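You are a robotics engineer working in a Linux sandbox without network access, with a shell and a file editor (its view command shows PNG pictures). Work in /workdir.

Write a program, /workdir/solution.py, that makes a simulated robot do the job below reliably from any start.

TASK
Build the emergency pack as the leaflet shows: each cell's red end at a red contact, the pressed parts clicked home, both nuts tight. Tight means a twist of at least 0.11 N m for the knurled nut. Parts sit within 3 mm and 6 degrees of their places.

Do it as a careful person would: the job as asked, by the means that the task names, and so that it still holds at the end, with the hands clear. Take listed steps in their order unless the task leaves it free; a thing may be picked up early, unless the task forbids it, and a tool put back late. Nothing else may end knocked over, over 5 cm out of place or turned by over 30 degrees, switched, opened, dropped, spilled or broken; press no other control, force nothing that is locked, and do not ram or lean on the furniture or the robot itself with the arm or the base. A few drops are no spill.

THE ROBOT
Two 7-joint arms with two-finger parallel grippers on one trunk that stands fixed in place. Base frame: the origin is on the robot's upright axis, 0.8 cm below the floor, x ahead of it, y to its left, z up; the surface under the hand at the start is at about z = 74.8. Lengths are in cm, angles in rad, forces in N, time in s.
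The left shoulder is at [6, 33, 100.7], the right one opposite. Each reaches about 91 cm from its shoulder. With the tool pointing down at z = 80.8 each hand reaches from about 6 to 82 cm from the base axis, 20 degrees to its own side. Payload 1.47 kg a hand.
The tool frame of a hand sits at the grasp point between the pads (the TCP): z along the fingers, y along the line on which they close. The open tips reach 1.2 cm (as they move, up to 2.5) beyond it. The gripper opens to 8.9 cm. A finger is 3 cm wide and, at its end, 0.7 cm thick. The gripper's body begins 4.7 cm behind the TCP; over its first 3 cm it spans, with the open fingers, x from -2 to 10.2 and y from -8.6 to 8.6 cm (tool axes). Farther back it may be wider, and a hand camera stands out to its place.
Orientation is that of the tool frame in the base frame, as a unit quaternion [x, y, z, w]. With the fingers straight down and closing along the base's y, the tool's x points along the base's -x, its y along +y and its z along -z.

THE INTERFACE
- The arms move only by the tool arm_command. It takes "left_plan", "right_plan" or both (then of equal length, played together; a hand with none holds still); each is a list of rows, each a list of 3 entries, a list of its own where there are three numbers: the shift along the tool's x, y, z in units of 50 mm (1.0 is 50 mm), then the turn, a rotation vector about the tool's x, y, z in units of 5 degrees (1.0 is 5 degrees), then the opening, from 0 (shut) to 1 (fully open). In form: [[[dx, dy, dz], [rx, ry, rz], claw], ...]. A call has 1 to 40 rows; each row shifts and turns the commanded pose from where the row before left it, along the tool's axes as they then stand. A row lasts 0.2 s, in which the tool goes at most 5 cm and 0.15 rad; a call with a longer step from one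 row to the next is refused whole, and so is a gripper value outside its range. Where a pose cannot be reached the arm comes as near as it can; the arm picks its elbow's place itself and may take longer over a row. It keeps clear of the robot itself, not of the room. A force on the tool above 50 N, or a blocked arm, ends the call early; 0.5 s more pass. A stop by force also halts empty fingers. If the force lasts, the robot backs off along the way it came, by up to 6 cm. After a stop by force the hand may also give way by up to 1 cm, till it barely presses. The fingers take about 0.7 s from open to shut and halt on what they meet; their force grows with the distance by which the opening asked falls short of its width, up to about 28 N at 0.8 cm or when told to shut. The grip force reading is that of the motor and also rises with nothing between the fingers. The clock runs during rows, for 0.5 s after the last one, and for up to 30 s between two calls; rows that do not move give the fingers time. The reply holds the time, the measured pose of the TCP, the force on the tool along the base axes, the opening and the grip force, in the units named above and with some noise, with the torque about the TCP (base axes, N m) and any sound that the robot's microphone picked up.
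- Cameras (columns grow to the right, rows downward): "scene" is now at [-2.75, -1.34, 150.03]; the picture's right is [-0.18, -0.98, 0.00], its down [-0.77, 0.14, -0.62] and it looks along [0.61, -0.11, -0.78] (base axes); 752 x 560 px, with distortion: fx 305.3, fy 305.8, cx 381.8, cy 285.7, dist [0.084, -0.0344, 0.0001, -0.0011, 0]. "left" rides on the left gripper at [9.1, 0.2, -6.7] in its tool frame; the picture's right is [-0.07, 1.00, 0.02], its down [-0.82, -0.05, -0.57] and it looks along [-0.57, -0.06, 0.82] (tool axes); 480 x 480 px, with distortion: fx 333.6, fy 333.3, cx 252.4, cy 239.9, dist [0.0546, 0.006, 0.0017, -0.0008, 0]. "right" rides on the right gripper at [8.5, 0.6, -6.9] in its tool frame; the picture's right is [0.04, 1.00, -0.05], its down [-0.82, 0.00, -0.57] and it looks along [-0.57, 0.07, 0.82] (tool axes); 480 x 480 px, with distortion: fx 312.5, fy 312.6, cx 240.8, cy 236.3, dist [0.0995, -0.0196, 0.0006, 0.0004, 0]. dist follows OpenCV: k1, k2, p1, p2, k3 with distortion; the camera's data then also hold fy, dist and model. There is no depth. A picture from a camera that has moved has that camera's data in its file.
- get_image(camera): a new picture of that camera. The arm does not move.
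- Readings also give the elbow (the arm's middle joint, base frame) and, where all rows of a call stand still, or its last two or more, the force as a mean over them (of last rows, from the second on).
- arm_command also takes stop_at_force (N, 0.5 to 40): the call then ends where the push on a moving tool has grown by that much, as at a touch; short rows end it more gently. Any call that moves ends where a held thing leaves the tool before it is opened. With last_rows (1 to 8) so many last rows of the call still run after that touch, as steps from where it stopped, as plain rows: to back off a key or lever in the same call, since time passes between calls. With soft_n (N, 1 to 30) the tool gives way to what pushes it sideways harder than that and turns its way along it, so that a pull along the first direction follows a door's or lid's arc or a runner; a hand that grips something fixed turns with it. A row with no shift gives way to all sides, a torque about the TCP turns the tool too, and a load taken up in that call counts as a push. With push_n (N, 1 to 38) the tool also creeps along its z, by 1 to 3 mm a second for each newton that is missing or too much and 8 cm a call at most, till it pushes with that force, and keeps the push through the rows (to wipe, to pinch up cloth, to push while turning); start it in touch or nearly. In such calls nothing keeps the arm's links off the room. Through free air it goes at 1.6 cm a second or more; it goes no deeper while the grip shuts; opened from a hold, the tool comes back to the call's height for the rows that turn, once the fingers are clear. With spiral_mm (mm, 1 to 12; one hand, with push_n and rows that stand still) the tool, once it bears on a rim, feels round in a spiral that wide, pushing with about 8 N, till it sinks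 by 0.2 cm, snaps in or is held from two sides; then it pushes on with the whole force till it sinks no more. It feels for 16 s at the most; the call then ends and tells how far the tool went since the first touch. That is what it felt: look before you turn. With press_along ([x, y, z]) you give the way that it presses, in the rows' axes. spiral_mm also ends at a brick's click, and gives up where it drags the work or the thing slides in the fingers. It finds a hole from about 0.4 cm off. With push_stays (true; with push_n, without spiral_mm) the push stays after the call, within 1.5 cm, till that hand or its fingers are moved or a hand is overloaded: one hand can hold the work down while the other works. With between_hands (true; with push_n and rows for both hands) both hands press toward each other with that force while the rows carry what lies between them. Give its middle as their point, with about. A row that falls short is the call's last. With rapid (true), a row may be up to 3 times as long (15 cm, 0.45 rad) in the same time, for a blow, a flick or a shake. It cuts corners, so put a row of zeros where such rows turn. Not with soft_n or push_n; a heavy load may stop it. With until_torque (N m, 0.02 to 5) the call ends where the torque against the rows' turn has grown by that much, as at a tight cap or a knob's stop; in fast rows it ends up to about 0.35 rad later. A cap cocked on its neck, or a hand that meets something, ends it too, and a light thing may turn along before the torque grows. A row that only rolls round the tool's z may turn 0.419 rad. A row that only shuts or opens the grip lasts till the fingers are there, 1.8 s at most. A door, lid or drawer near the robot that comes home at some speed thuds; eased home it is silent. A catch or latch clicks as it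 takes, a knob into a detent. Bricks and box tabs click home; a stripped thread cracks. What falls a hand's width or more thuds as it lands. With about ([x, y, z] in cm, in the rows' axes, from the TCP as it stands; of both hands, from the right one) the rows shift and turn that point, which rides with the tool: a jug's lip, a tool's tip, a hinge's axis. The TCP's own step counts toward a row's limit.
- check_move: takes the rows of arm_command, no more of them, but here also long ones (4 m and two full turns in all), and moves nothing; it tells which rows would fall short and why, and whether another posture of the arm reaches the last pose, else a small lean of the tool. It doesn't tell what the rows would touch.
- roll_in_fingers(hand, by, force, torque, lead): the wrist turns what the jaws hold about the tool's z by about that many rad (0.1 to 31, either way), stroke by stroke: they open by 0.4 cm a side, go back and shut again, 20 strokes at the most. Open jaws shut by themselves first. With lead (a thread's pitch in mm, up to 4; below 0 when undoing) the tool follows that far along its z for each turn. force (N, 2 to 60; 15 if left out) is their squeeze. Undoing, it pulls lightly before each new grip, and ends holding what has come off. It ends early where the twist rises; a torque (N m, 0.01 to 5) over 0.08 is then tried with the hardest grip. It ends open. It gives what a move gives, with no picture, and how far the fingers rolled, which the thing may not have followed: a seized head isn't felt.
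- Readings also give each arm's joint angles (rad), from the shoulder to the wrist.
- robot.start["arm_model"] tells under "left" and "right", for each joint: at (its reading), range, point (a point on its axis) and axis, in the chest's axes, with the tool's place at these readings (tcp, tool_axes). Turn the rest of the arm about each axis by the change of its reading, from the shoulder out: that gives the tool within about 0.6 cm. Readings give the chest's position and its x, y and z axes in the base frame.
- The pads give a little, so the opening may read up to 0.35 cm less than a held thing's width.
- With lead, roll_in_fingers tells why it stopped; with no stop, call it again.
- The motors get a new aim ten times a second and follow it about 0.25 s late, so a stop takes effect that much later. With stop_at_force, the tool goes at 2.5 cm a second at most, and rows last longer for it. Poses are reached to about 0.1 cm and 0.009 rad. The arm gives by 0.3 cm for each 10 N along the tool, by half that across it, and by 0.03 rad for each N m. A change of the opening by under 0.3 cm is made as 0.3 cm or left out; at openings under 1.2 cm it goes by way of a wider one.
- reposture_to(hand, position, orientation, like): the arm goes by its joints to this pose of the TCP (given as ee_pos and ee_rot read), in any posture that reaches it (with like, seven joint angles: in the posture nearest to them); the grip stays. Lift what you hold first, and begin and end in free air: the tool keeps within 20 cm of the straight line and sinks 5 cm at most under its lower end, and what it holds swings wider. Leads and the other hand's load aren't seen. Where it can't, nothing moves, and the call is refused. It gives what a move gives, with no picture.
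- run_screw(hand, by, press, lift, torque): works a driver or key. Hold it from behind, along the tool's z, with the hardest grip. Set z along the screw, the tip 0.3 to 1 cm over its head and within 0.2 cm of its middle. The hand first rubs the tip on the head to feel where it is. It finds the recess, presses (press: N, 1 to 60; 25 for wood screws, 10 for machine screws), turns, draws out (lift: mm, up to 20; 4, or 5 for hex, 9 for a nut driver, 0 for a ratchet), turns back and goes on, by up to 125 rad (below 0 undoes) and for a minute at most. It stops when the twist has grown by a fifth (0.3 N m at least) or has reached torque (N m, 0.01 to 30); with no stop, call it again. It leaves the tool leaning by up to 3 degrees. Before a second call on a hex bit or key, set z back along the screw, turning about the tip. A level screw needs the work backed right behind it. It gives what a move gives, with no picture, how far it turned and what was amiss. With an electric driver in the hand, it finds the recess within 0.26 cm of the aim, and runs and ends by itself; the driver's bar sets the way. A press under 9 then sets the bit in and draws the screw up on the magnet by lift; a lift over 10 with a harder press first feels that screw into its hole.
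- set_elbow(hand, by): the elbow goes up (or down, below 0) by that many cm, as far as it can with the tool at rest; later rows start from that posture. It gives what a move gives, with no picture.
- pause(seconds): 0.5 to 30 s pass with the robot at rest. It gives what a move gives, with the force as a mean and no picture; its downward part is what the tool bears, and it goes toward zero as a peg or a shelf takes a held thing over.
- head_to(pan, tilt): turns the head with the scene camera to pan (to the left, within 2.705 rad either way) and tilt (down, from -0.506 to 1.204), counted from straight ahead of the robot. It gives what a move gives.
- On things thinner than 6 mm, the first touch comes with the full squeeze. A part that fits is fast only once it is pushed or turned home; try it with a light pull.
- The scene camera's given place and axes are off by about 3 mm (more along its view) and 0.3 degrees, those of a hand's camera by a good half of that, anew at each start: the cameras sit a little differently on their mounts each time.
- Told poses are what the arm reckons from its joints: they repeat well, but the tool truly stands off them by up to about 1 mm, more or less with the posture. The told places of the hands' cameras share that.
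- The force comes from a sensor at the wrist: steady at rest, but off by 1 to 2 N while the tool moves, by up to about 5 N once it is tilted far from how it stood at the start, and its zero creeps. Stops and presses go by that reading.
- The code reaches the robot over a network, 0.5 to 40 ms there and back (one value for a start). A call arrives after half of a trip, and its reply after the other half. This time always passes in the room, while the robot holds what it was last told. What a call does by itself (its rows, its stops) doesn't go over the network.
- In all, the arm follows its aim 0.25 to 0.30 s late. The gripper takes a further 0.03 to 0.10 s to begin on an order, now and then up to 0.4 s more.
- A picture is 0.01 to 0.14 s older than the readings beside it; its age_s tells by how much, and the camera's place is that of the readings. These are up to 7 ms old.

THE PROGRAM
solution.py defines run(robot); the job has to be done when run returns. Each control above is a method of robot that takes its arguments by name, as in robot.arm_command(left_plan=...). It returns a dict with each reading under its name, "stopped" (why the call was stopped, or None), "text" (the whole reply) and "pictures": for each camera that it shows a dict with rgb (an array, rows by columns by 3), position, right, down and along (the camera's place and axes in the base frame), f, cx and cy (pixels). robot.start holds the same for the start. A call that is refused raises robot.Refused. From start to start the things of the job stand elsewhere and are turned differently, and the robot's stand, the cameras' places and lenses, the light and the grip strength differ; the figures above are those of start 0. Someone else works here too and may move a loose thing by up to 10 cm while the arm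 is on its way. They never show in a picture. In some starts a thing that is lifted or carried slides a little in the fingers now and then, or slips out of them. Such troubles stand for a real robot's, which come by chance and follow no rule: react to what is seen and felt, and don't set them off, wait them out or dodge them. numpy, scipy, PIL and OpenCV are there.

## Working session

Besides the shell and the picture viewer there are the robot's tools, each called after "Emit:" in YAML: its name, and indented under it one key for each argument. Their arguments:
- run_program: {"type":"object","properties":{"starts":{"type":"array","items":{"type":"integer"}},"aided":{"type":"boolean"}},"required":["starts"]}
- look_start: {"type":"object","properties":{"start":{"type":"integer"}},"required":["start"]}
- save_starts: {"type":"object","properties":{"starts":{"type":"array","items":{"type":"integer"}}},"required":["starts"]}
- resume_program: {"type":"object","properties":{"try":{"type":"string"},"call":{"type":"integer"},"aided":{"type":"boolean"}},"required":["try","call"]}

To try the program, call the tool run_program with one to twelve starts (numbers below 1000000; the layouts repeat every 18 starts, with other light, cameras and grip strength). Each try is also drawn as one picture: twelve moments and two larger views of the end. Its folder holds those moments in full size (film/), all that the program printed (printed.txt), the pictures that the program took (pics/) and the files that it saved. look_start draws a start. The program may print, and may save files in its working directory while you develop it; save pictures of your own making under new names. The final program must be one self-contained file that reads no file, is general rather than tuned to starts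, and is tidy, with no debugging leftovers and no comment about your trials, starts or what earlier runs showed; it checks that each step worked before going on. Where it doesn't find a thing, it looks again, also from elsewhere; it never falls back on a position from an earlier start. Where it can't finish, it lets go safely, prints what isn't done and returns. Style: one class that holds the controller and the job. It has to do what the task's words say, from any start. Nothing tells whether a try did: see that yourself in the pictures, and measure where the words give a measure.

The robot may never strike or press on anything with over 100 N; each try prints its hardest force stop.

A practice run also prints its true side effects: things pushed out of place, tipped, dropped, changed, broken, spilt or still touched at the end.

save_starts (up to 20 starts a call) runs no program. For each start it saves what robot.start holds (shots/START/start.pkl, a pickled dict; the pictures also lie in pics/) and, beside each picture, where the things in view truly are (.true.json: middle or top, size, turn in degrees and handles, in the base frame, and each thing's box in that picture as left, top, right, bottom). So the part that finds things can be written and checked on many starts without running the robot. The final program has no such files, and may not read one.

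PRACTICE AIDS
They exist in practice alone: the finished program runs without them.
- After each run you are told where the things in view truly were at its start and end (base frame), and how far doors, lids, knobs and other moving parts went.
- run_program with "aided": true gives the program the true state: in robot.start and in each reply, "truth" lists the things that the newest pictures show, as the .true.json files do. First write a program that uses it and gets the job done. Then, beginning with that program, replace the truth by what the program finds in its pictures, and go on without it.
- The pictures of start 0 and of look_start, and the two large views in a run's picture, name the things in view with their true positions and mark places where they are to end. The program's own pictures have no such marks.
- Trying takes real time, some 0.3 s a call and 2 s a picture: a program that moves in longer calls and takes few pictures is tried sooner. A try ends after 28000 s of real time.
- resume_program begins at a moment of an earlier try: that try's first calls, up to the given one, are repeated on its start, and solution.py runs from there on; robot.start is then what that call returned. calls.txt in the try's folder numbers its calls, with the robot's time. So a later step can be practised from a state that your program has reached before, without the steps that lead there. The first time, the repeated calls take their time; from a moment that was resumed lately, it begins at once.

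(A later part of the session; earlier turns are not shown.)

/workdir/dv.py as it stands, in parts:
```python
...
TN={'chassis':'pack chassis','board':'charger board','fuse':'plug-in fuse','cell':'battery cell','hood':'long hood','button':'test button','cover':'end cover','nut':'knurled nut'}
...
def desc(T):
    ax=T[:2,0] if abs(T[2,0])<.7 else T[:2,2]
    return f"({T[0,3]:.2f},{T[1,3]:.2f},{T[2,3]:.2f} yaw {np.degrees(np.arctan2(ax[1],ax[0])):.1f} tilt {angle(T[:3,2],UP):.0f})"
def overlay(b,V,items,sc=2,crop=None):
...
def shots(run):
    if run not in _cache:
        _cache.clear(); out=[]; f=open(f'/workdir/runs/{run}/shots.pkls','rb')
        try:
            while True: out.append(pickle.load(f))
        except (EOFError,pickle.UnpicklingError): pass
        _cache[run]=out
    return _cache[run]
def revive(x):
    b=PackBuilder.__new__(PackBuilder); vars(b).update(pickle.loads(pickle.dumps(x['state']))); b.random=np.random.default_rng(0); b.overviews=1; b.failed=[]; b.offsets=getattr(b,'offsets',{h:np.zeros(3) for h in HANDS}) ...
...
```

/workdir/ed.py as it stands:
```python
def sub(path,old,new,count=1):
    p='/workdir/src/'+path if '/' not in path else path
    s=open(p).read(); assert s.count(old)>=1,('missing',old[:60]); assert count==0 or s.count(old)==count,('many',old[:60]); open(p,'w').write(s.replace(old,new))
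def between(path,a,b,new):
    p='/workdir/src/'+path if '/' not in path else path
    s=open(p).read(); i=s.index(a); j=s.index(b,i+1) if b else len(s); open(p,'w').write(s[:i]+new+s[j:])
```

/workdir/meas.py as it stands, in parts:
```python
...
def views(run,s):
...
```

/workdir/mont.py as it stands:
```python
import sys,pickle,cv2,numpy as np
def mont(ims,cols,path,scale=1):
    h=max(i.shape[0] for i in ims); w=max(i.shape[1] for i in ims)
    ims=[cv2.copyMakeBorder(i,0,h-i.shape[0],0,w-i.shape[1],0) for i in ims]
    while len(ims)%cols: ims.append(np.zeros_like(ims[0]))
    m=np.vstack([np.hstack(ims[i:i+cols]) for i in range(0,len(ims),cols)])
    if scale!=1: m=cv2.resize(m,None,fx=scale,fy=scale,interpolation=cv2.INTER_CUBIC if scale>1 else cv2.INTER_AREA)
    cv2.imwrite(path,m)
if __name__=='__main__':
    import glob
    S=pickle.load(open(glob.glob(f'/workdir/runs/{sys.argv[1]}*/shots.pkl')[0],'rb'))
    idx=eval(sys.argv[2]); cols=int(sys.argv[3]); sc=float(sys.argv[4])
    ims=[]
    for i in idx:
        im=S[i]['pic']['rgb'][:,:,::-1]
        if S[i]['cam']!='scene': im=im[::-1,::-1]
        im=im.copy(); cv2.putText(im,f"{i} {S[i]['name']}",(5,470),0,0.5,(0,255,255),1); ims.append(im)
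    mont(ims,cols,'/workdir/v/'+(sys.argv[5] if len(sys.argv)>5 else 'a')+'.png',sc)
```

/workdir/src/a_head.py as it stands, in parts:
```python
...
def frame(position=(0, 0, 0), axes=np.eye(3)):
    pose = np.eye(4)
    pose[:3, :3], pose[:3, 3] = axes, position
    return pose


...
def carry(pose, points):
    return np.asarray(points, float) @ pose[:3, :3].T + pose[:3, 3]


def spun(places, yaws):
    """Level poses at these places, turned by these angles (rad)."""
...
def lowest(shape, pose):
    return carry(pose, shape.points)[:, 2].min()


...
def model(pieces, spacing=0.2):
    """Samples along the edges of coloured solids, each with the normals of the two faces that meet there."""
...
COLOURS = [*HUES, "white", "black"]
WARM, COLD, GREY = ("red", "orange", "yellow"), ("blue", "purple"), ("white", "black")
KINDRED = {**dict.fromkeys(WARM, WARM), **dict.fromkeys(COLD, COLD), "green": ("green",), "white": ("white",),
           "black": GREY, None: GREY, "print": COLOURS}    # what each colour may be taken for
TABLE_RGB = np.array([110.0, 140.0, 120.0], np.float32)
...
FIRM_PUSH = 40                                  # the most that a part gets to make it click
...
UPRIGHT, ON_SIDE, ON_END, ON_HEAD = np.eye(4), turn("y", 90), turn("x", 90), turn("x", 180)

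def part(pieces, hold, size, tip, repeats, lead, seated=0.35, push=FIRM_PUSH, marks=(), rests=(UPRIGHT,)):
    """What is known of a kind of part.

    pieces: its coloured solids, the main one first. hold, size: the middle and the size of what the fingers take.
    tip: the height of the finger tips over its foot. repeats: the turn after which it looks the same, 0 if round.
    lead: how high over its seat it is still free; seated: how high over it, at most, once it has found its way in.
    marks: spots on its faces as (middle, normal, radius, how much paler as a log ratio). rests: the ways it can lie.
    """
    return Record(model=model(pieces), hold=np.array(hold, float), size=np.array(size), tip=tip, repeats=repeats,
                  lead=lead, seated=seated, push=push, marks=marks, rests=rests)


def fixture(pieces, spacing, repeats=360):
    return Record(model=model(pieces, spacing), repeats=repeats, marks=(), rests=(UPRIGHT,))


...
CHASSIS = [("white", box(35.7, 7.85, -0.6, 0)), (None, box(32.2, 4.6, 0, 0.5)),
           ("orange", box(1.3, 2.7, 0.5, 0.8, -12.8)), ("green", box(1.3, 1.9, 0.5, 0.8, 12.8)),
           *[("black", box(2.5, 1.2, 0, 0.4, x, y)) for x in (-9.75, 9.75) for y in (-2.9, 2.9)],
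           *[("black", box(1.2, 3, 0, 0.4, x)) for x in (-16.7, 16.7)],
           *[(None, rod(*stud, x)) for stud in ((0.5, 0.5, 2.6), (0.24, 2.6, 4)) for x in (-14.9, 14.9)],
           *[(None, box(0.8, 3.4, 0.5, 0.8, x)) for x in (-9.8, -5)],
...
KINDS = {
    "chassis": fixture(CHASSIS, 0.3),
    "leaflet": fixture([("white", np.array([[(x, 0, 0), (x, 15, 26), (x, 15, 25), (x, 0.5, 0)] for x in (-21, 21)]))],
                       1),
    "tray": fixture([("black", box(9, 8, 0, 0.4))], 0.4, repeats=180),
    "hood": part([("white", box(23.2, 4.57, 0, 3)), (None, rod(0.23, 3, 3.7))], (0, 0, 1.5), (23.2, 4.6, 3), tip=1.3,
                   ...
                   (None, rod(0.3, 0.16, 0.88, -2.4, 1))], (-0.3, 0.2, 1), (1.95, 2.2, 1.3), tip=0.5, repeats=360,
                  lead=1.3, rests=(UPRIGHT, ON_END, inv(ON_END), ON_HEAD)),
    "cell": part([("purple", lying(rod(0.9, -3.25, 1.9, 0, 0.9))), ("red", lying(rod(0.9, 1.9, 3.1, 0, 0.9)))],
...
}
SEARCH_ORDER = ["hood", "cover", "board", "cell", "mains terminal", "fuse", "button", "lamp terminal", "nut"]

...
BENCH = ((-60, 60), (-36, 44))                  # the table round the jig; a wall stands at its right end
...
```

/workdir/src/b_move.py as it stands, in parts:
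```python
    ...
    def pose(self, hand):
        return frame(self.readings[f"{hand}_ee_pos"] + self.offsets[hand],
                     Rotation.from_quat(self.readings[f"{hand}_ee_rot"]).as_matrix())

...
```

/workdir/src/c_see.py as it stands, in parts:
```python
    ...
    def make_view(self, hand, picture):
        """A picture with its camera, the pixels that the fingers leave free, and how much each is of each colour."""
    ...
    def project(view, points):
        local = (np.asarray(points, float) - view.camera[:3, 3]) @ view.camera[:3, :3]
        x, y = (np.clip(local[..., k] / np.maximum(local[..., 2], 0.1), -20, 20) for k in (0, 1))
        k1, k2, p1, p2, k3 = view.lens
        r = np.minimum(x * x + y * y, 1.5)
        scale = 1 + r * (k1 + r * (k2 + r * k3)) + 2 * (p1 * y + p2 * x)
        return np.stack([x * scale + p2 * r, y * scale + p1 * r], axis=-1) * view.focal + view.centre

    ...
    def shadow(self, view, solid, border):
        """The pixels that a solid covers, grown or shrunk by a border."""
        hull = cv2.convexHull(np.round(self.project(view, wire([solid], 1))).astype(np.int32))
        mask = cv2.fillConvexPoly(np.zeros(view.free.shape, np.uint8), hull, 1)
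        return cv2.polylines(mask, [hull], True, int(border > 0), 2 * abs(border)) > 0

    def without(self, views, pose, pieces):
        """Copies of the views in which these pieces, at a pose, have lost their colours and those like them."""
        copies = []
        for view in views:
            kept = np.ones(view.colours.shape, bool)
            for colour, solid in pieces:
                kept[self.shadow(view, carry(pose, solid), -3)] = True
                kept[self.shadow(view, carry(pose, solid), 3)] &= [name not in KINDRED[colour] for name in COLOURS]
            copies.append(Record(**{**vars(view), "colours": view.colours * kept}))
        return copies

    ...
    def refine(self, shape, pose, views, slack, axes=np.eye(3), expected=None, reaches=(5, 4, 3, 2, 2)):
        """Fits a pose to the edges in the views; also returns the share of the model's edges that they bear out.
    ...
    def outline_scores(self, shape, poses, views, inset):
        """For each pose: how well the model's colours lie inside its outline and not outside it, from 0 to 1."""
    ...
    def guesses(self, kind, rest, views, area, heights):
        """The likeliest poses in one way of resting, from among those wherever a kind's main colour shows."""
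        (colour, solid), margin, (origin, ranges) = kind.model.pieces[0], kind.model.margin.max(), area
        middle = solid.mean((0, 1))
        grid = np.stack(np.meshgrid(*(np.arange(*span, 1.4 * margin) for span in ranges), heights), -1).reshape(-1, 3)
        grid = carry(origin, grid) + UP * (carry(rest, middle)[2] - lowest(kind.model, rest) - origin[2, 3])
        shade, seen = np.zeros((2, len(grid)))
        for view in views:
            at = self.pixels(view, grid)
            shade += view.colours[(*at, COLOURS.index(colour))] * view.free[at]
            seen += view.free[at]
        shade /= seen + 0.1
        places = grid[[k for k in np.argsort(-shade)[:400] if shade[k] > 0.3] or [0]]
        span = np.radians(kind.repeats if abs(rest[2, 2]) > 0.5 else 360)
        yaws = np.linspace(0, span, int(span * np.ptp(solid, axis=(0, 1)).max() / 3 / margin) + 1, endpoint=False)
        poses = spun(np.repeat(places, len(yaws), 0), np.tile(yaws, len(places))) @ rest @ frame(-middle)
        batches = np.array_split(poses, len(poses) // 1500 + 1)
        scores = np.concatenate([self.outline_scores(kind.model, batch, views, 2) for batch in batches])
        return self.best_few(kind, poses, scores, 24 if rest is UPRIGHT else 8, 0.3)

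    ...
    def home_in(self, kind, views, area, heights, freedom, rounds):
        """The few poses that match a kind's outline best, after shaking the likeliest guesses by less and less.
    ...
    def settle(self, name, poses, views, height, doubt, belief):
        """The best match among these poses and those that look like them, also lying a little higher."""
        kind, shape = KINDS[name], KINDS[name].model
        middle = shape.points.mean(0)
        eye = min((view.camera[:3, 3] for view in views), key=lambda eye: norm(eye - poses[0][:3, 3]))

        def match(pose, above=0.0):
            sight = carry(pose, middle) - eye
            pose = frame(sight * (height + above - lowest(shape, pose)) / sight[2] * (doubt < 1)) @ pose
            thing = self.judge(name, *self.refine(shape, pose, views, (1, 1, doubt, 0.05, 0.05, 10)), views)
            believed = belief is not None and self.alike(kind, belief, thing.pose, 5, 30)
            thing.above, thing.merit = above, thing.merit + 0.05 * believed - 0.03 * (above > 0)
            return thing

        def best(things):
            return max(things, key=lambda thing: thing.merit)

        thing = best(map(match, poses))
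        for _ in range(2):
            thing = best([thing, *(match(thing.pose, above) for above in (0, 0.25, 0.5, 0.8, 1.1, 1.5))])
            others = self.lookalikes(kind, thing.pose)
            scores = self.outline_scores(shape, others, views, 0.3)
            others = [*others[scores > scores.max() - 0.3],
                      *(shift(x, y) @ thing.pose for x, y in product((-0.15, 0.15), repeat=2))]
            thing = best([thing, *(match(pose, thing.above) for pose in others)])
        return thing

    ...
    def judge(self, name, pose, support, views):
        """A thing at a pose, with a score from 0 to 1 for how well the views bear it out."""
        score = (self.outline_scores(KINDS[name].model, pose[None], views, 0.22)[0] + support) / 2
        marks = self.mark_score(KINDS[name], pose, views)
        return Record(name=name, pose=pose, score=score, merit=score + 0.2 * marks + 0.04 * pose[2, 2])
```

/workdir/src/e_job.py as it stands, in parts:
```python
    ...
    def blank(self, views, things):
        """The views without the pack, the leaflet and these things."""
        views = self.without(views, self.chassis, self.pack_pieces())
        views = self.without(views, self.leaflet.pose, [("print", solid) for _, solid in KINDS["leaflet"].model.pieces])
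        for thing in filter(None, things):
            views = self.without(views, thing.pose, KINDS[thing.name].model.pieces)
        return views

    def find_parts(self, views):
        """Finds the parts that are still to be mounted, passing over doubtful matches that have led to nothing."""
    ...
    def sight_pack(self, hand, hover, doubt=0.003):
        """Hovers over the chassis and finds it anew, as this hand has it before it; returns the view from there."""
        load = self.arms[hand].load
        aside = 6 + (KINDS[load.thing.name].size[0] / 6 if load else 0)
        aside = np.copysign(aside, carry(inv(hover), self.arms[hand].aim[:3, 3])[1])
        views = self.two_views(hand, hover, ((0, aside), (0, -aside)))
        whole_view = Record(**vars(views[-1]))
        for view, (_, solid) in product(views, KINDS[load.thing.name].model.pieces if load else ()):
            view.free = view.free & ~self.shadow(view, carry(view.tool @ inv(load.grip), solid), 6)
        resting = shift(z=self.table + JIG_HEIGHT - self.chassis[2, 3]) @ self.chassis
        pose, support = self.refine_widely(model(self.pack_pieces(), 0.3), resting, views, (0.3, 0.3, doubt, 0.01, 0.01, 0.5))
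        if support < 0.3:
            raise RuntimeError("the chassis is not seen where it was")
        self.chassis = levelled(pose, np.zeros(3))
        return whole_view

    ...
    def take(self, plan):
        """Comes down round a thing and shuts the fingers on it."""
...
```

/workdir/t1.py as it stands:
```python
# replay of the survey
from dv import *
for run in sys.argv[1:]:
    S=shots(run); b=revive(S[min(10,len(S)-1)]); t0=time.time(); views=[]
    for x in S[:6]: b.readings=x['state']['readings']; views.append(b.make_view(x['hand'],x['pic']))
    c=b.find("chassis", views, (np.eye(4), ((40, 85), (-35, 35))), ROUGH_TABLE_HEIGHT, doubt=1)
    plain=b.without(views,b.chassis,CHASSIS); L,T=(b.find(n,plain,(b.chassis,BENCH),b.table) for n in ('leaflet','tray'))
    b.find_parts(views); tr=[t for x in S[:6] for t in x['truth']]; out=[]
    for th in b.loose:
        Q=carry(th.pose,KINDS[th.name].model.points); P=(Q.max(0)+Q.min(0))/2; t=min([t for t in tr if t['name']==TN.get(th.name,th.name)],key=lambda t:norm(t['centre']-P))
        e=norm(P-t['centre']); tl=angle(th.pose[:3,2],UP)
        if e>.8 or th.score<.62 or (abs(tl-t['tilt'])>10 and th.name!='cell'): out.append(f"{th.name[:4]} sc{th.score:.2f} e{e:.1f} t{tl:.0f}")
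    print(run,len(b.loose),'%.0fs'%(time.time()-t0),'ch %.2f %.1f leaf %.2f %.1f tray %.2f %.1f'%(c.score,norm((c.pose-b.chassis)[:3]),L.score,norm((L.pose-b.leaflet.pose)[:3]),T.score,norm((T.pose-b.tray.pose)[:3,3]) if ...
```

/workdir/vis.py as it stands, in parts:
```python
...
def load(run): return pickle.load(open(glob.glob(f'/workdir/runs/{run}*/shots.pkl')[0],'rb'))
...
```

```bash
cd /workdir && cat > /tmp/x.py <<'E'
from dv import *
ims=[]
for run in ('017_start39','017_start44'):
    S=shots(run); b=revive(S[min(10,len(S)-1)]); views=[]
    for x in S[:6]: b.readings=x['state']['readings']; views.append(b.make_view(x['hand'],x['pic']))
    for V in views[1::2]:
        ims.append(overlay(b,V,[(KINDS['leaflet'].model,b.leaflet.pose)],1))
    for V in views[1::2]:
        ims.append(cv2.cvtColor((V.colours[...,6]*255).astype(np.uint8),cv2.COLOR_GRAY2BGR))
mont(ims,6,'v/a.png',0.66)
E
OMP_NUM_THREADS=1 PYTHONPATH=. python3 /tmp/x.py
```

```text
Traceback (most recent call last):
  File "/tmp/x.py", line 1, in <module>
    from dv import *
  File "/workdir/dv.py", line 2, in <module>
    exec(''.join(open(f).read() for f in sorted(glob.glob('/workdir/src/[a-z]_*.py'))))
    ~~~~^^^^^^^^^^^^^^^^^^^^^^^^^^^^^^^^^^^^^^^^^^^^^^^^^^^^^^^^^^^^^^^^^^^^^^^^^^^^^^^
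  File "<string>", line 14, in <module>
ModuleNotFoundError: No module named 'cv2'
```

View /workdir/v/a.png

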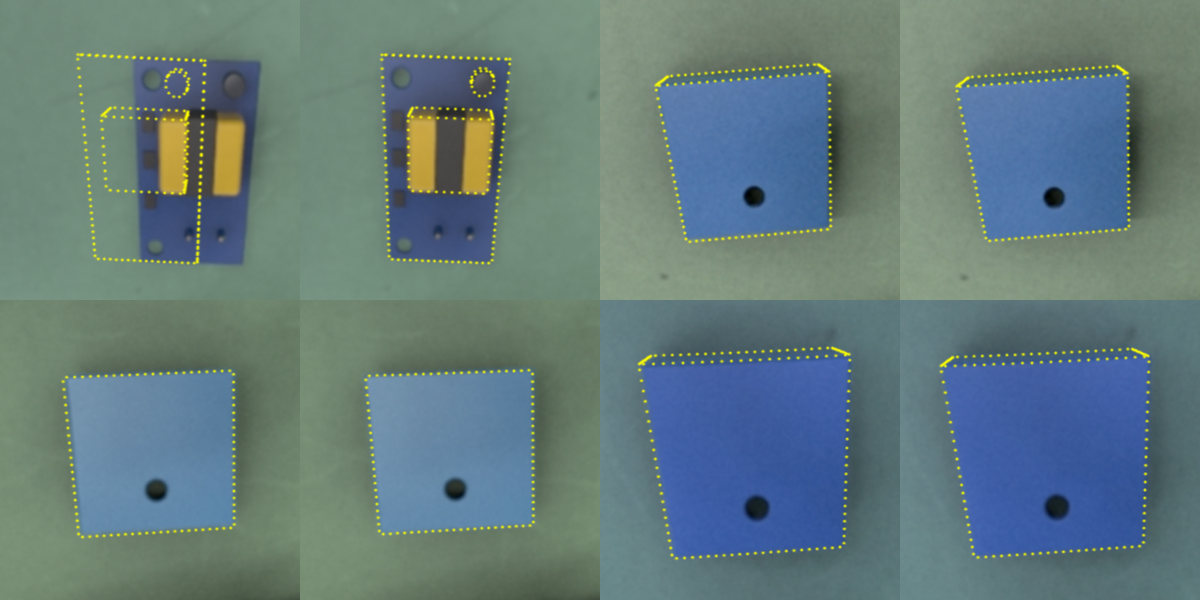

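```bash
cd /workdir && cp /tmp/x.py x.py && OMP_NUM_THREADS=1 python3 x.py
```

```text
(no output)
```

View /workdir/v/a.png

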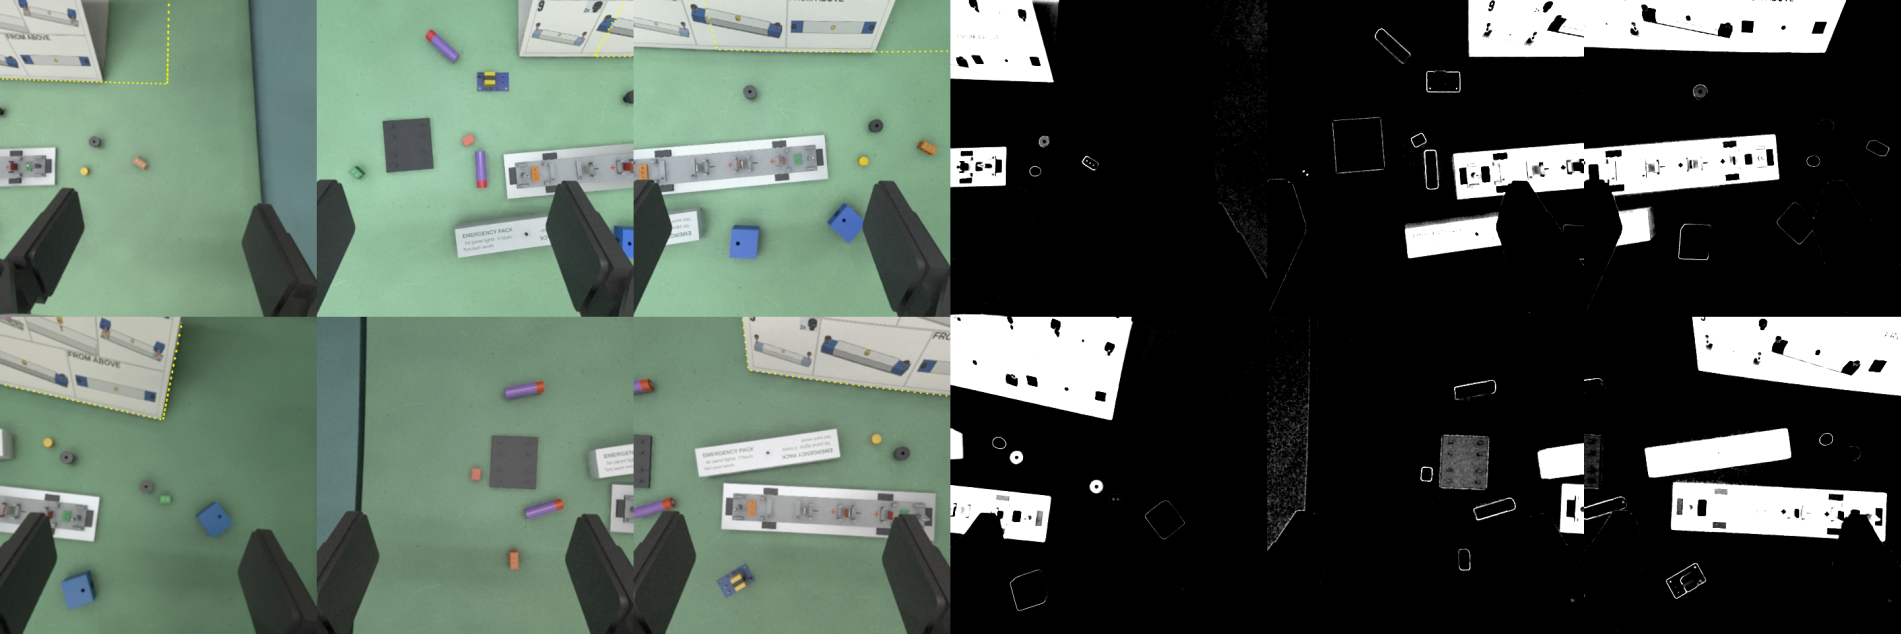

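```bash
cd /workdir && cat > x.py <<'E'
from ed import *
sub('a_head.py','''SEARCH_ORDER =''','''PLAIN_SPOTS = {"leaflet": (0, 1.5, 2.6), "board": (1.7, -0.5, 0.1)}    # where the main colour shows, if not in the middle
SEARCH_ORDER =''') if 0 else None
sub('a_head.py','''def part(pieces, hold, size, tip, repeats, lead, seated=0.35, push=FIRM_PUSH, marks=(), rests=(UPRIGHT,)):
    """What is known of a kind of part.

    pieces: its coloured solids, the main one first. hold, size: the middle and the size of what the fingers take.
    tip: the height of the finger tips over its foot. repeats: the turn after which it looks the same, 0 if round.
    lead: how high over its seat it is still free; seated: how high over it, at most, once it has found its way in.
    marks: spots on its faces as (middle, normal, radius, how much paler as a log ratio). rests: the ways it can lie.
    """
    return Record(model=model(pieces), hold=np.array(hold, float), size=np.array(size), tip=tip, repeats=repeats,
                  lead=lead, seated=seated, push=push, marks=marks, rests=rests)


def fixture(pieces, spacing, repeats=360):
    return Record(model=model(pieces, spacing), repeats=repeats, marks=(), rests=(UPRIGHT,))
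''','''def looks(pieces, spacing=0.2, repeats=360, marks=(), rests=(UPRIGHT,), plain=None):
    """What a kind of thing looks like.

    pieces: its coloured solids, the main one first. repeats: the turn after which it looks the same, 0 if round.
    marks: spots on its faces as (middle, normal, radius, how much paler as a log ratio). rests: the ways it can lie.
    plain: a point at which the main colour shows, if the middle of the main solid will not do.
    """
    return Record(model=model(pieces, spacing), repeats=repeats, marks=marks, rests=rests,
                  plain=pieces[0][1].mean((0, 1)) if plain is None else np.array(plain))


def part(pieces, hold, size, tip, lead, seated=0.35, push=FIRM_PUSH, **appearance):
    """The looks of a kind of part and how it is handled.

    hold, size: the middle and the size of what the fingers take. tip: the height of the finger tips over its foot.
    lead: how high over its seat it is still free. seated: how high over it, at most, once it has found its way in.
    """
    return Record(**vars(looks(pieces, **appearance)), hold=np.array(hold, float), size=np.array(size), tip=tip,
                  lead=lead, seated=seated, push=push)
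''')
sub('a_head.py','''fixture(CHASSIS, 0.3)''','looks(CHASSIS, 0.3)')
sub('a_head.py','''fixture([("white", np.array([[(x, 0, 0), (x, 15, 26), (x, 15, 25), (x, 0.5, 0)] for x in (-21, 21)]))],
                       1),''','''looks([("white", np.array([[(x, 0, 0), (x, 15, 26), (x, 15, 25), (x, 0.5, 0)] for x in (-21, 21)]))],
                     1, plain=(0, 1.5, 2.6)),''')
sub('a_head.py','fixture([("black"','looks([("black"')
sub('a_head.py','lead=1.3, rests=(UPRIGHT, ON_END, inv(ON_END), ON_HEAD))','lead=1.3, rests=(UPRIGHT, ON_END, inv(ON_END), ON_HEAD), plain=(1.7, -0.4, 0.1))')
sub('c_see.py','''        middle = solid.mean((0, 1))
        grid = np.stack''','''        grid = np.stack''')
sub('c_see.py','(carry(rest, middle)[2] - lowest(kind.model, rest) - origin[2, 3])','(carry(rest, kind.plain)[2] - lowest(kind.model, rest) - origin[2, 3])')
sub('c_see.py','np.tile(yaws, len(places))) @ rest @ frame(-middle)','np.tile(yaws, len(places))) @ rest @ frame(-kind.plain)')
s=open('t1.py').read()
s=s.replace("norm((L.pose-b.leaflet.pose)[:3])","norm((carry(L.pose,(0,9.7,0))-[t for t in tr if 'leaf' in t['name']][0]['centre'])[:2])")
open('t1.py','w').write(s)
E
python3 x.py; R=$(ls runs | grep -E '^01[67]'); (OMP_NUM_THREADS=1 python3 t1.py $(echo "$R" | head -8) > /tmp/a.txt 2>&1 & OMP_NUM_THREADS=1 python3 t1.py $(echo "$R" | tail -8) > /tmp/b.txt 2>&1; wait); cat /tmp/a.txt /tmp/b.txt
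```

```text
016_start1 12 22s ch 0.87 0.1 leaf 0.88 0.1 tray 0.81 0.0
016_start11 12 26s ch 0.74 0.2 leaf 0.72 0.2 tray 0.90 0.0 main sc0.73 e1.3 t65
016_start12 12 24s ch 0.74 0.1 leaf 0.79 0.2 tray 0.96 0.1 cove sc0.70 e0.9 t0
016_start2 12 24s ch 0.87 0.2 leaf 0.86 0.3 tray 0.97 0.1
017_start36 12 22s ch 0.75 0.2 leaf 0.73 0.1 tray 0.94 0.2
017_start39 12 24s ch 0.78 0.1 leaf 0.89 0.1 tray 0.94 0.0
017_start40 12 24s ch 0.76 0.2 leaf 0.79 0.2 tray 0.85 0.1
017_start41 12 25s ch 0.73 0.1 leaf 0.65 0.1 tray 0.96 0.0
017_start42 12 19s ch 0.86 0.1 leaf 0.88 0.1 tray 0.99 0.1 cove sc0.63 e1.6 t90
017_start44 12 20s ch 0.80 0.2 leaf 0.83 0.3 tray 0.92 0.2
017_start45 12 23s ch 0.92 0.2 leaf 0.87 0.2 tray 0.94 0.0
017_start46 12 21s ch 0.90 0.1 leaf 0.81 0.1 tray 0.96 0.1
017_start47 12 22s ch 0.82 0.2 leaf 0.80 0.2 tray 0.90 0.1
017_start49 12 23s ch 0.73 0.2 leaf 0.78 0.3 tray 0.89 0.1 cove sc0.83 e1.2 t0 main sc0.92 e1.5 t0
017_start50 12 23s ch 0.78 0.1 leaf 0.91 0.2 tray 0.86 0.0
017_start51 12 23s ch 0.86 0.1 leaf 0.86 0.1 tray 0.89 0.0 main sc0.97 e1.1 t0
```

```bash
cd /workdir && cat > t14.py <<'E'
from dv import *
ims=[]
for a in sys.argv[1:]:
    run,name=a.split(':')
    S=shots(run); b=revive(S[min(10,len(S)-1)]); views=[]
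    for x in S[:6]: b.readings=x['state']['readings']; views.append(b.make_view(x['hand'],x['pic']))
    b.find_parts(views); tr=[t for x in S[:6] for t in x['truth']]
    def err(th):
        Q=carry(th.pose,KINDS[th.name].model.points); P=(Q.max(0)+Q.min(0))/2; t=min([t for t in tr if t['name']==TN.get(th.name,th.name)],key=lambda t:norm(t['centre']-P)); return norm(P-t['centre']),t,P
    th=max([t for t in b.loose if t.name.startswith(name)],key=lambda t:err(t)[0]); e,t,P=err(th)
    print(run,th.name,desc(th.pose),'%.2f'%th.score,P,t['centre'],t['yaw'],t['tilt'],t['foot_top_z'],b.table)
    vs=[V for V in views if (abs(b.project(V,P)-240)<240).all()][:3]
    ims+=[overlay(b,V,[(KINDS[th.name].model,th.pose)],3,300) for V in vs]+[np.zeros((300,300,3),np.uint8)]*(3-len(vs))
mont(ims,6,'v/a.png',1)
E
OMP_NUM_THREADS=1 python3 t14.py 016_start11:main 017_start42:cover 017_start49:main 017_start49:cover 017_start51:main 016_start12:cover
```

```text
016_start11 mains terminal (90.62,-18.67,76.27 yaw 55.7 tilt 61) 0.75 [ 91.18 -18.98  76.62] [91.8, -18.8, 75.4] 164.0 0 [74.6, 76.1] 74.60644894259204
017_start42 cover (74.87,-1.56,76.41 yaw -9.3 tilt 90) 0.63 [74.68 -2.73 76.41] [74.7, -3.9, 75.3] 171.0 0 [74.1, 76.5] 74.13624343021968
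017_start49 mains terminal (64.74,-28.40,76.23 yaw 59.2 tilt 0) 0.92 [ 64.74 -28.4   76.97] [64.4, -28.4, 75.5] 59.0 0 [74.7, 76.2] 74.73422060287095
017_start49 cover (40.34,-35.47,75.84 yaw -159.4 tilt 0) 0.84 [ 40.34 -35.47  77.03] [39.2, -35.7, 75.9] -158.0 0 [74.7, 77.1] 74.73422060287095
017_start51 mains terminal (74.23,1.86,74.33 yaw 41.9 tilt 0) 0.97 [74.23  1.86 75.07] [74.3, 1.9, 74.0] -139.0 0 [73.2, 74.7] 73.23337545932846
016_start12 cover (35.19,-15.80,74.50 yaw 143.1 tilt 0) 0.70 [ 35.19 -15.8   75.68] [34.5, -15.4, 75.2] 143.0 0 [74.0, 76.4] 73.98643789674006
```

View /workdir/v/a.png

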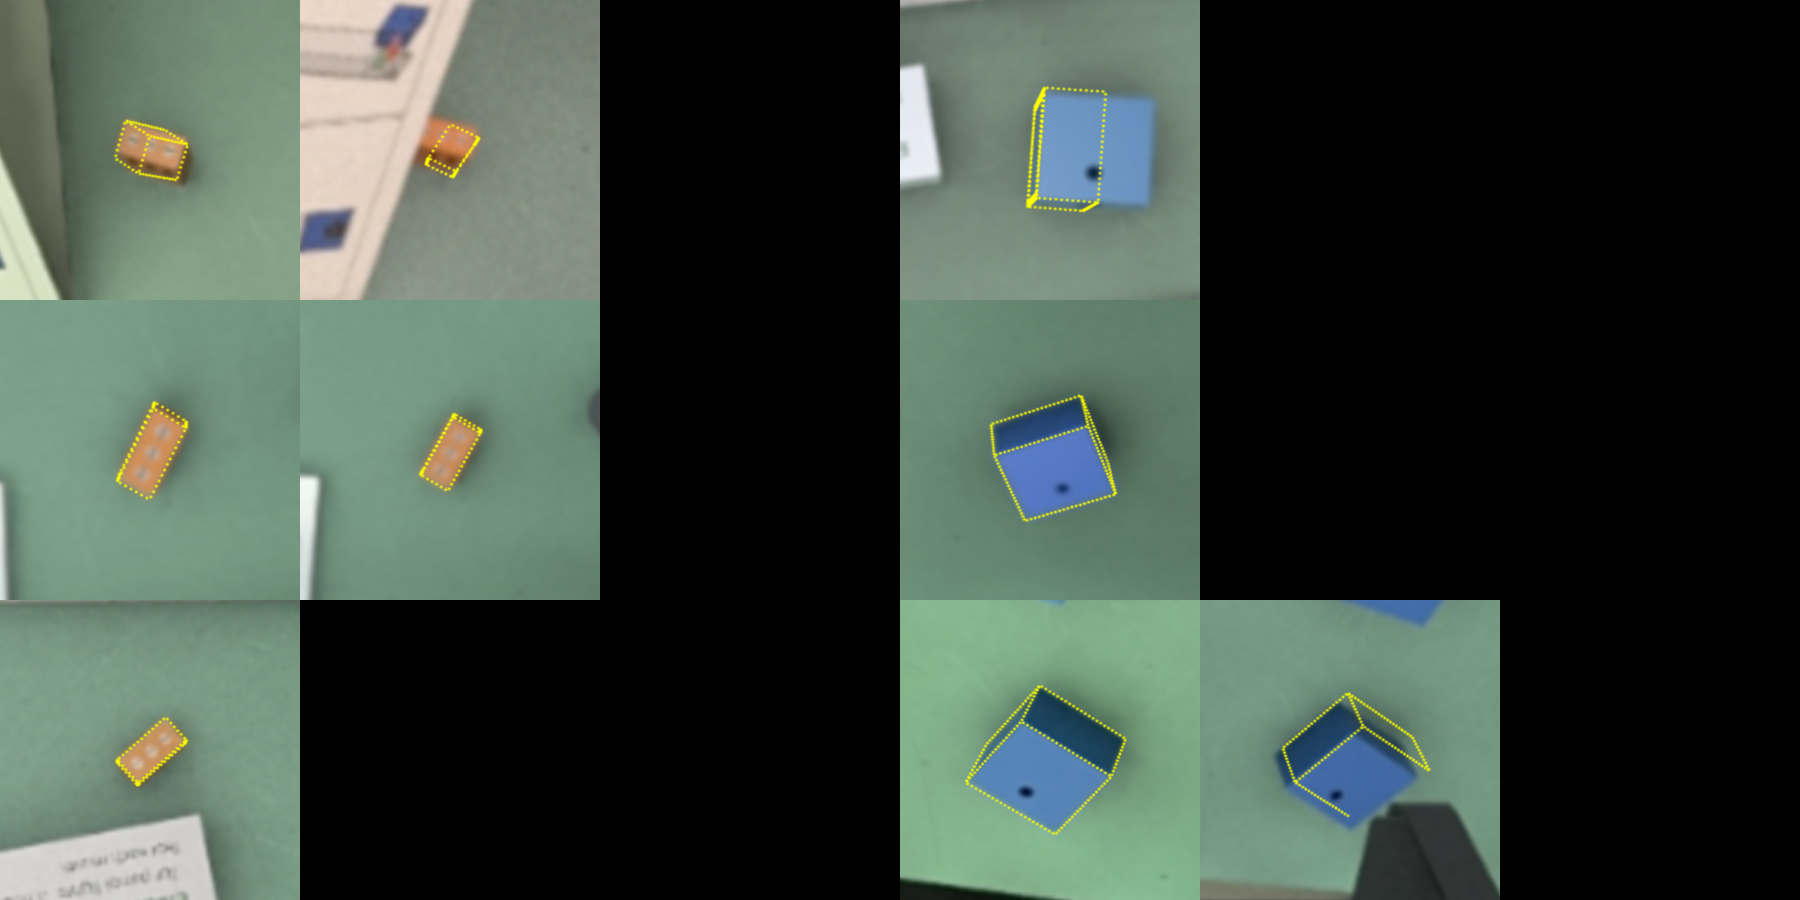

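```bash
cd /workdir && cat > x.py <<'E'
from dv import *
run='017_start42'
S=shots(run); b=revive(S[min(10,len(S)-1)]); views=[]
for x in S[:6]: b.readings=x['state']['readings']; views.append(b.make_view(x['hand'],x['pic']))
b.find_parts(views)
for t in b.loose: print(t.name,desc(t.pose),'%.2f'%t.score)
V=b.blank(views,[b.tray]+b.loose[:2])
T=spun([(74.7,-3.9,b.table)],np.radians(171))[0]; k=KINDS['cover']
th=b.judge('cover',*b.refine(k.model,T,V,(1,1,.005,.05,.05,10)),V); print(desc(th.pose),th.score,th.merit,b.loose[2].merit)
P=b.home_in(k,V,(b.chassis,BENCH),[b.table],(1,1,.005,0,0,1),4)
for p,s in zip(P,b.outline_scores(k.model,P,V,.22)): print(desc(p),s)
print(b.outline_scores(k.model,th.pose[None],V,.22))
ims=[overlay(b,v,[(k.model,th.pose)],1) for v in V[1::2]]+[cv2.cvtColor((v.colours[...,4]*255).astype(np.uint8),cv2.COLOR_GRAY2BGR) for v in V[1::2]]
mont(ims,3,'v/a.png',1)
E
OMP_NUM_THREADS=1 python3 x.py
```

```text
hood (75.55,14.17,74.14 yaw -85.9 tilt 0) 0.82
cover (52.13,-8.84,74.39 yaw 77.6 tilt 0) 0.88
cover (74.87,-1.56,76.41 yaw -9.3 tilt 90) 0.63
board (46.41,23.18,74.14 yaw 29.3 tilt 0) 0.86
cell (67.47,30.93,74.14 yaw -56.9 tilt 0) 0.83
cell (75.41,50.64,74.14 yaw 42.3 tilt 0) 0.65
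mains terminal (85.09,39.81,74.14 yaw 104.9 tilt 0) 0.94
fuse (60.91,53.33,74.62 yaw -97.2 tilt 90) 0.81
button (48.67,-26.71,74.14 yaw 5.8 tilt 0) 0.90
lamp terminal (47.24,-0.80,74.14 yaw 91.0 tilt 0) 0.78
nut (71.38,-17.78,74.39 yaw 100.8 tilt 0) 0.85
nut (73.06,-24.04,74.39 yaw 6.7 tilt 0) 0.85
(74.72,-3.90,74.14 yaw 172.9 tilt 0) 0.722420736998798 0.8339152060553899 0.6264120650480194
(74.77,-3.86,76.52 yaw -99.5 tilt 180) 0.8151493568650701
(74.76,-3.86,74.14 yaw 81.0 tilt 0) 0.8107067962430116
(74.78,-3.92,74.15 yaw -98.2 tilt 0) 0.8355058700200066
(74.81,-3.89,76.51 yaw 79.9 tilt 180) 0.8279816445182352
(74.52,-4.03,76.41 yaw 171.2 tilt 90) 0.7810642521715525
(74.51,-3.99,76.40 yaw -9.0 tilt 90) 0.7615457318899949
(74.92,-1.63,76.40 yaw 169.9 tilt 90) 0.7752444267073888
(74.88,-3.83,76.41 yaw -100.3 tilt 90) 0.7125126530286358
[0.78]
```

View /workdir/v/a.png

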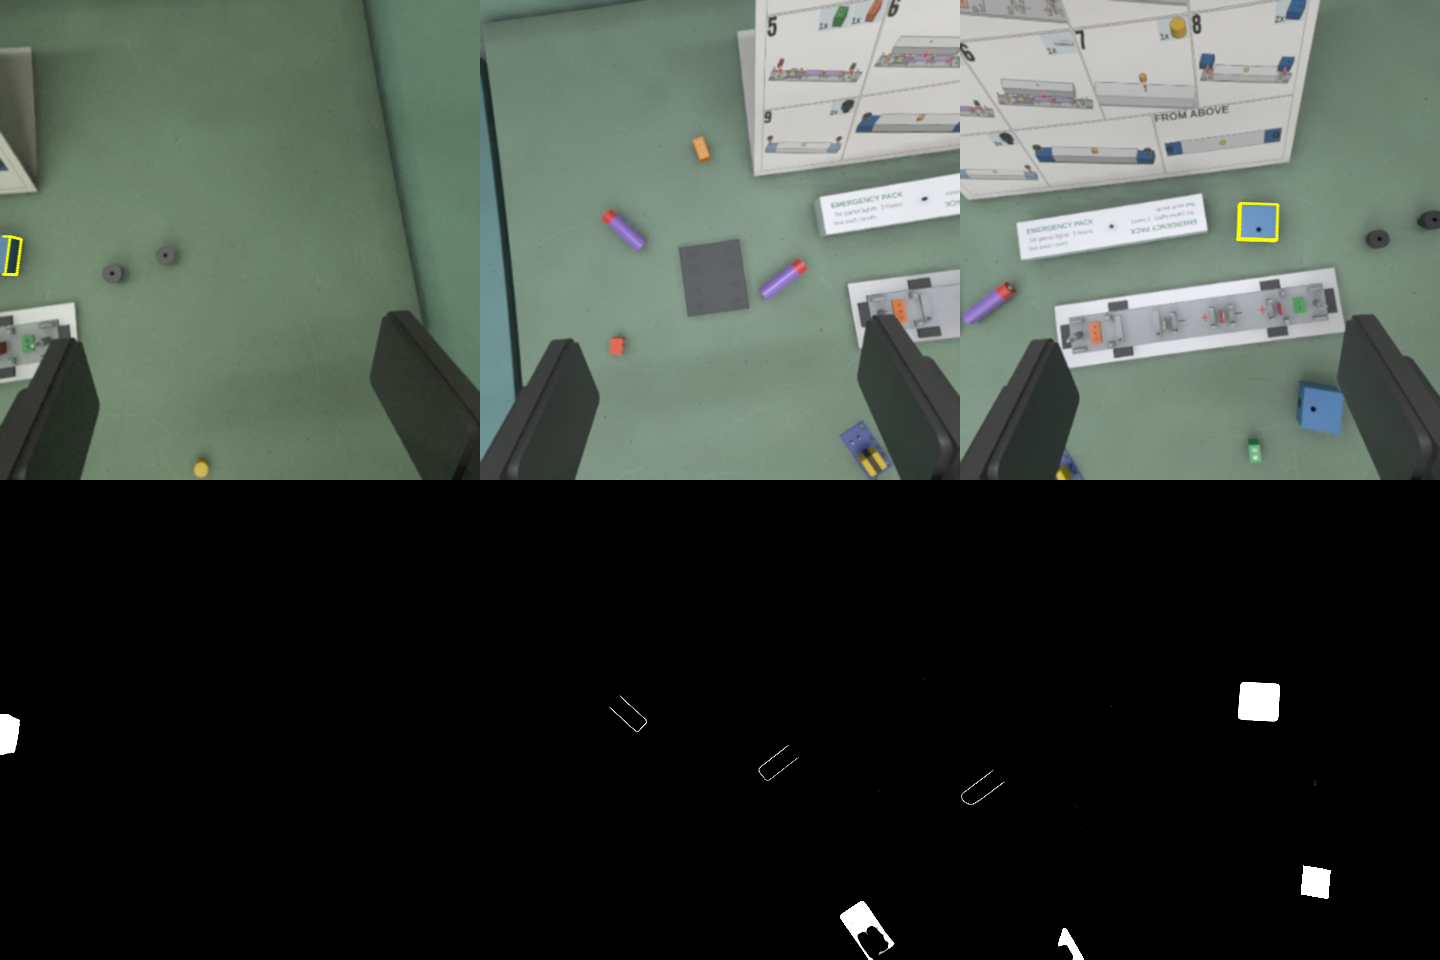

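```bash
cd /workdir && cat > x.py <<'E'
from ed import *
sub('c_see.py','thing = best(map(match, poses))','thing = max(map(match, poses), key=lambda thing: max(thing.merit, thing.score))')
sub('e_job.py','''        views = self.without(views, self.leaflet.pose, [("print", solid) for _, solid in KINDS["leaflet"].model.pieces])
''','''        self.cover_up(views, self.leaflet.pose, KINDS["leaflet"].model.pieces)
''') if 0 else None
sub('e_job.py','''        views = self.without(views, self.leaflet.pose, [("print", solid) for _, solid in KINDS["leaflet"].model.pieces])
''','''        views = [self.past(view, "leaflet", self.leaflet.pose) for view in views]
''')
sub('e_job.py','''        whole_view = Record(**vars(views[-1]))
        for view, (_, solid) in product(views, KINDS[load.thing.name].model.pieces if load else ()):
            view.free = view.free & ~self.shadow(view, carry(view.tool @ inv(load.grip), solid), 6)
''','''        whole_view = views[-1]
        if load:
            views = [self.past(view, load.thing.name, view.tool @ inv(load.grip)) for view in views]
''')
sub('c_see.py','''    def without(self''','''    def past(self, view, name, pose):
        """A copy of the view without the pixels that a thing hides."""
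        shadows = [self.shadow(view, carry(pose, solid), 5) for _, solid in KINDS[name].model.pieces]
        return Record(**{**vars(view), "free": view.free & ~np.any(shadows, axis=0)})

    def without(self''')
sub('a_head.py','''"black": GREY, None: GREY, "print": COLOURS}''','''"black": GREY, None: GREY}''')
E
python3 x.py; R=$(ls runs | grep -E '^01[67]'); (OMP_NUM_THREADS=1 python3 t1.py $(echo "$R" | head -8) > /tmp/a.txt 2>&1 & OMP_NUM_THREADS=1 python3 t1.py $(echo "$R" | tail -8) > /tmp/b.txt 2>&1; wait); cat /tmp/a.txt /tmp/b.txt; cat t4.py
```

```text
016_start1 12 22s ch 0.87 0.1 leaf 0.88 0.1 tray 0.81 0.0 cove sc0.74 e1.4 t90
016_start11 12 24s ch 0.74 0.2 leaf 0.72 0.2 tray 0.90 0.0
016_start12 12 22s ch 0.74 0.1 leaf 0.79 0.2 tray 0.96 0.1 cove sc0.70 e0.9 t0
016_start2 12 22s ch 0.87 0.2 leaf 0.86 0.3 tray 0.97 0.1
017_start36 12 21s ch 0.75 0.2 leaf 0.73 0.1 tray 0.94 0.2
017_start39 12 24s ch 0.78 0.1 leaf 0.89 0.1 tray 0.94 0.0
017_start40 12 22s ch 0.76 0.2 leaf 0.79 0.2 tray 0.85 0.1
017_start41 12 24s ch 0.73 0.1 leaf 0.65 0.1 tray 0.96 0.0
017_start42 12 20s ch 0.86 0.1 leaf 0.88 0.1 tray 0.99 0.1
017_start44 12 20s ch 0.80 0.2 leaf 0.83 0.3 tray 0.92 0.2
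017_start45 12 22s ch 0.92 0.2 leaf 0.87 0.2 tray 0.94 0.0
017_start46 12 19s ch 0.90 0.1 leaf 0.81 0.1 tray 0.96 0.1
017_start47 12 20s ch 0.82 0.2 leaf 0.80 0.2 tray 0.90 0.1
017_start49 12 23s ch 0.73 0.2 leaf 0.78 0.3 tray 0.89 0.1 cove sc0.83 e1.2 t0 main sc0.92 e1.5 t0
017_start50 12 22s ch 0.78 0.1 leaf 0.91 0.2 tray 0.86 0.0
017_start51 12 21s ch 0.86 0.1 leaf 0.86 0.1 tray 0.89 0.0 main sc0.97 e1.1 t0
# replay inspections
from dv import *
def truth_of(x,name,pose):
    ts=[t for t in x['truth'] if t['name']==TN.get(name,name)]
    if not ts: return None,None
    Q=carry(pose,KINDS[name].model.points); P=(Q.max(0)+Q.min(0))/2; t=min(ts,key=lambda t:norm(t['centre']-P))
    return t,np.r_[(P-t['centre'])[:2],Q[:,2].min()-t['foot_top_z'][0]]
def replay(run,i):
    S=shots(run); x=S[i]; name=x['what'][8:]; b=revive(x); Vs=[getview(y) for y in S[i-1:i+1] if y['what']==x['what'] and x['call']-y['call']<4]
    th=min([t for t in b.loose if t.name==name],key=lambda t:norm((t.pose-b.arms[x['hand']].aim)[:2,3]))
    b.set_fingers=lambda *a:0; b.two_views=lambda *a:Vs; J=[]; j0=b.judge
    def judge(*a): J.append(j0(*a)); return J[-1]
    b.judge=judge
    try: b.inspect(Record(thing=th,source=np.eye(4),grip=np.eye(4),hand=x['hand'],width=1,gape=1))
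    except RuntimeError: return b,Vs,th,None,max([j.score for j in J],default=0)
    m=[j for j in J if j.pose is th.pose][-1]
    return b,Vs,th,m,m.merit-max([j.merit for j in J if not b.alike(KINDS[name],th.pose,j.pose,1,20)],default=0)
def pairs(run):
    S=shots(run); return [i for i,x in enumerate(S) if x['what'].startswith('inspect') and not (i+1<len(S) and S[i+1]['what']==x['what'] and S[i+1]['call']-x['call']<4)]
if __name__=='__main__':
  for run in sys.argv[1:]:
    ok=[]
    for i in pairs(run):
        t0=time.time(); b,Vs,th,m,lead=replay(run,i); t,e=truth_of(shots(run)[i],th.name,th.pose)
        if m is None: ok.append(f'{i}{th.name[:3]}:LOST{lead:.2f}'); continue
        rp=(KINDS[th.name].repeats if abs(th.pose[2,2])>.5 else 360) or 1; ax=th.pose[:2,0] if abs(th.pose[2,0])<.7 else th.pose[:2,2]
        if t is None or abs(e).max()>.15 or abs((np.degrees(np.arctan2(ax[1],ax[0]))-t['yaw']+rp/2)%rp-rp/2)>2 or (abs(angle(th.pose[:3,2],UP)-t['tilt'])>2 and th.name!='cell') or lead<.1: print(run,i,th.name,desc(th.pose),'sc %.2f lead %.2f'%(m.score,lead),e,t and (t['yaw'],t['tilt']),'%.1fs'%(time.time()-t0))
        else: ok.append(f'{th.name[:3]}{m.score:.2f}+{lead:.1f}')
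    print(run,' '.join(ok).replace('0.','.'))
```

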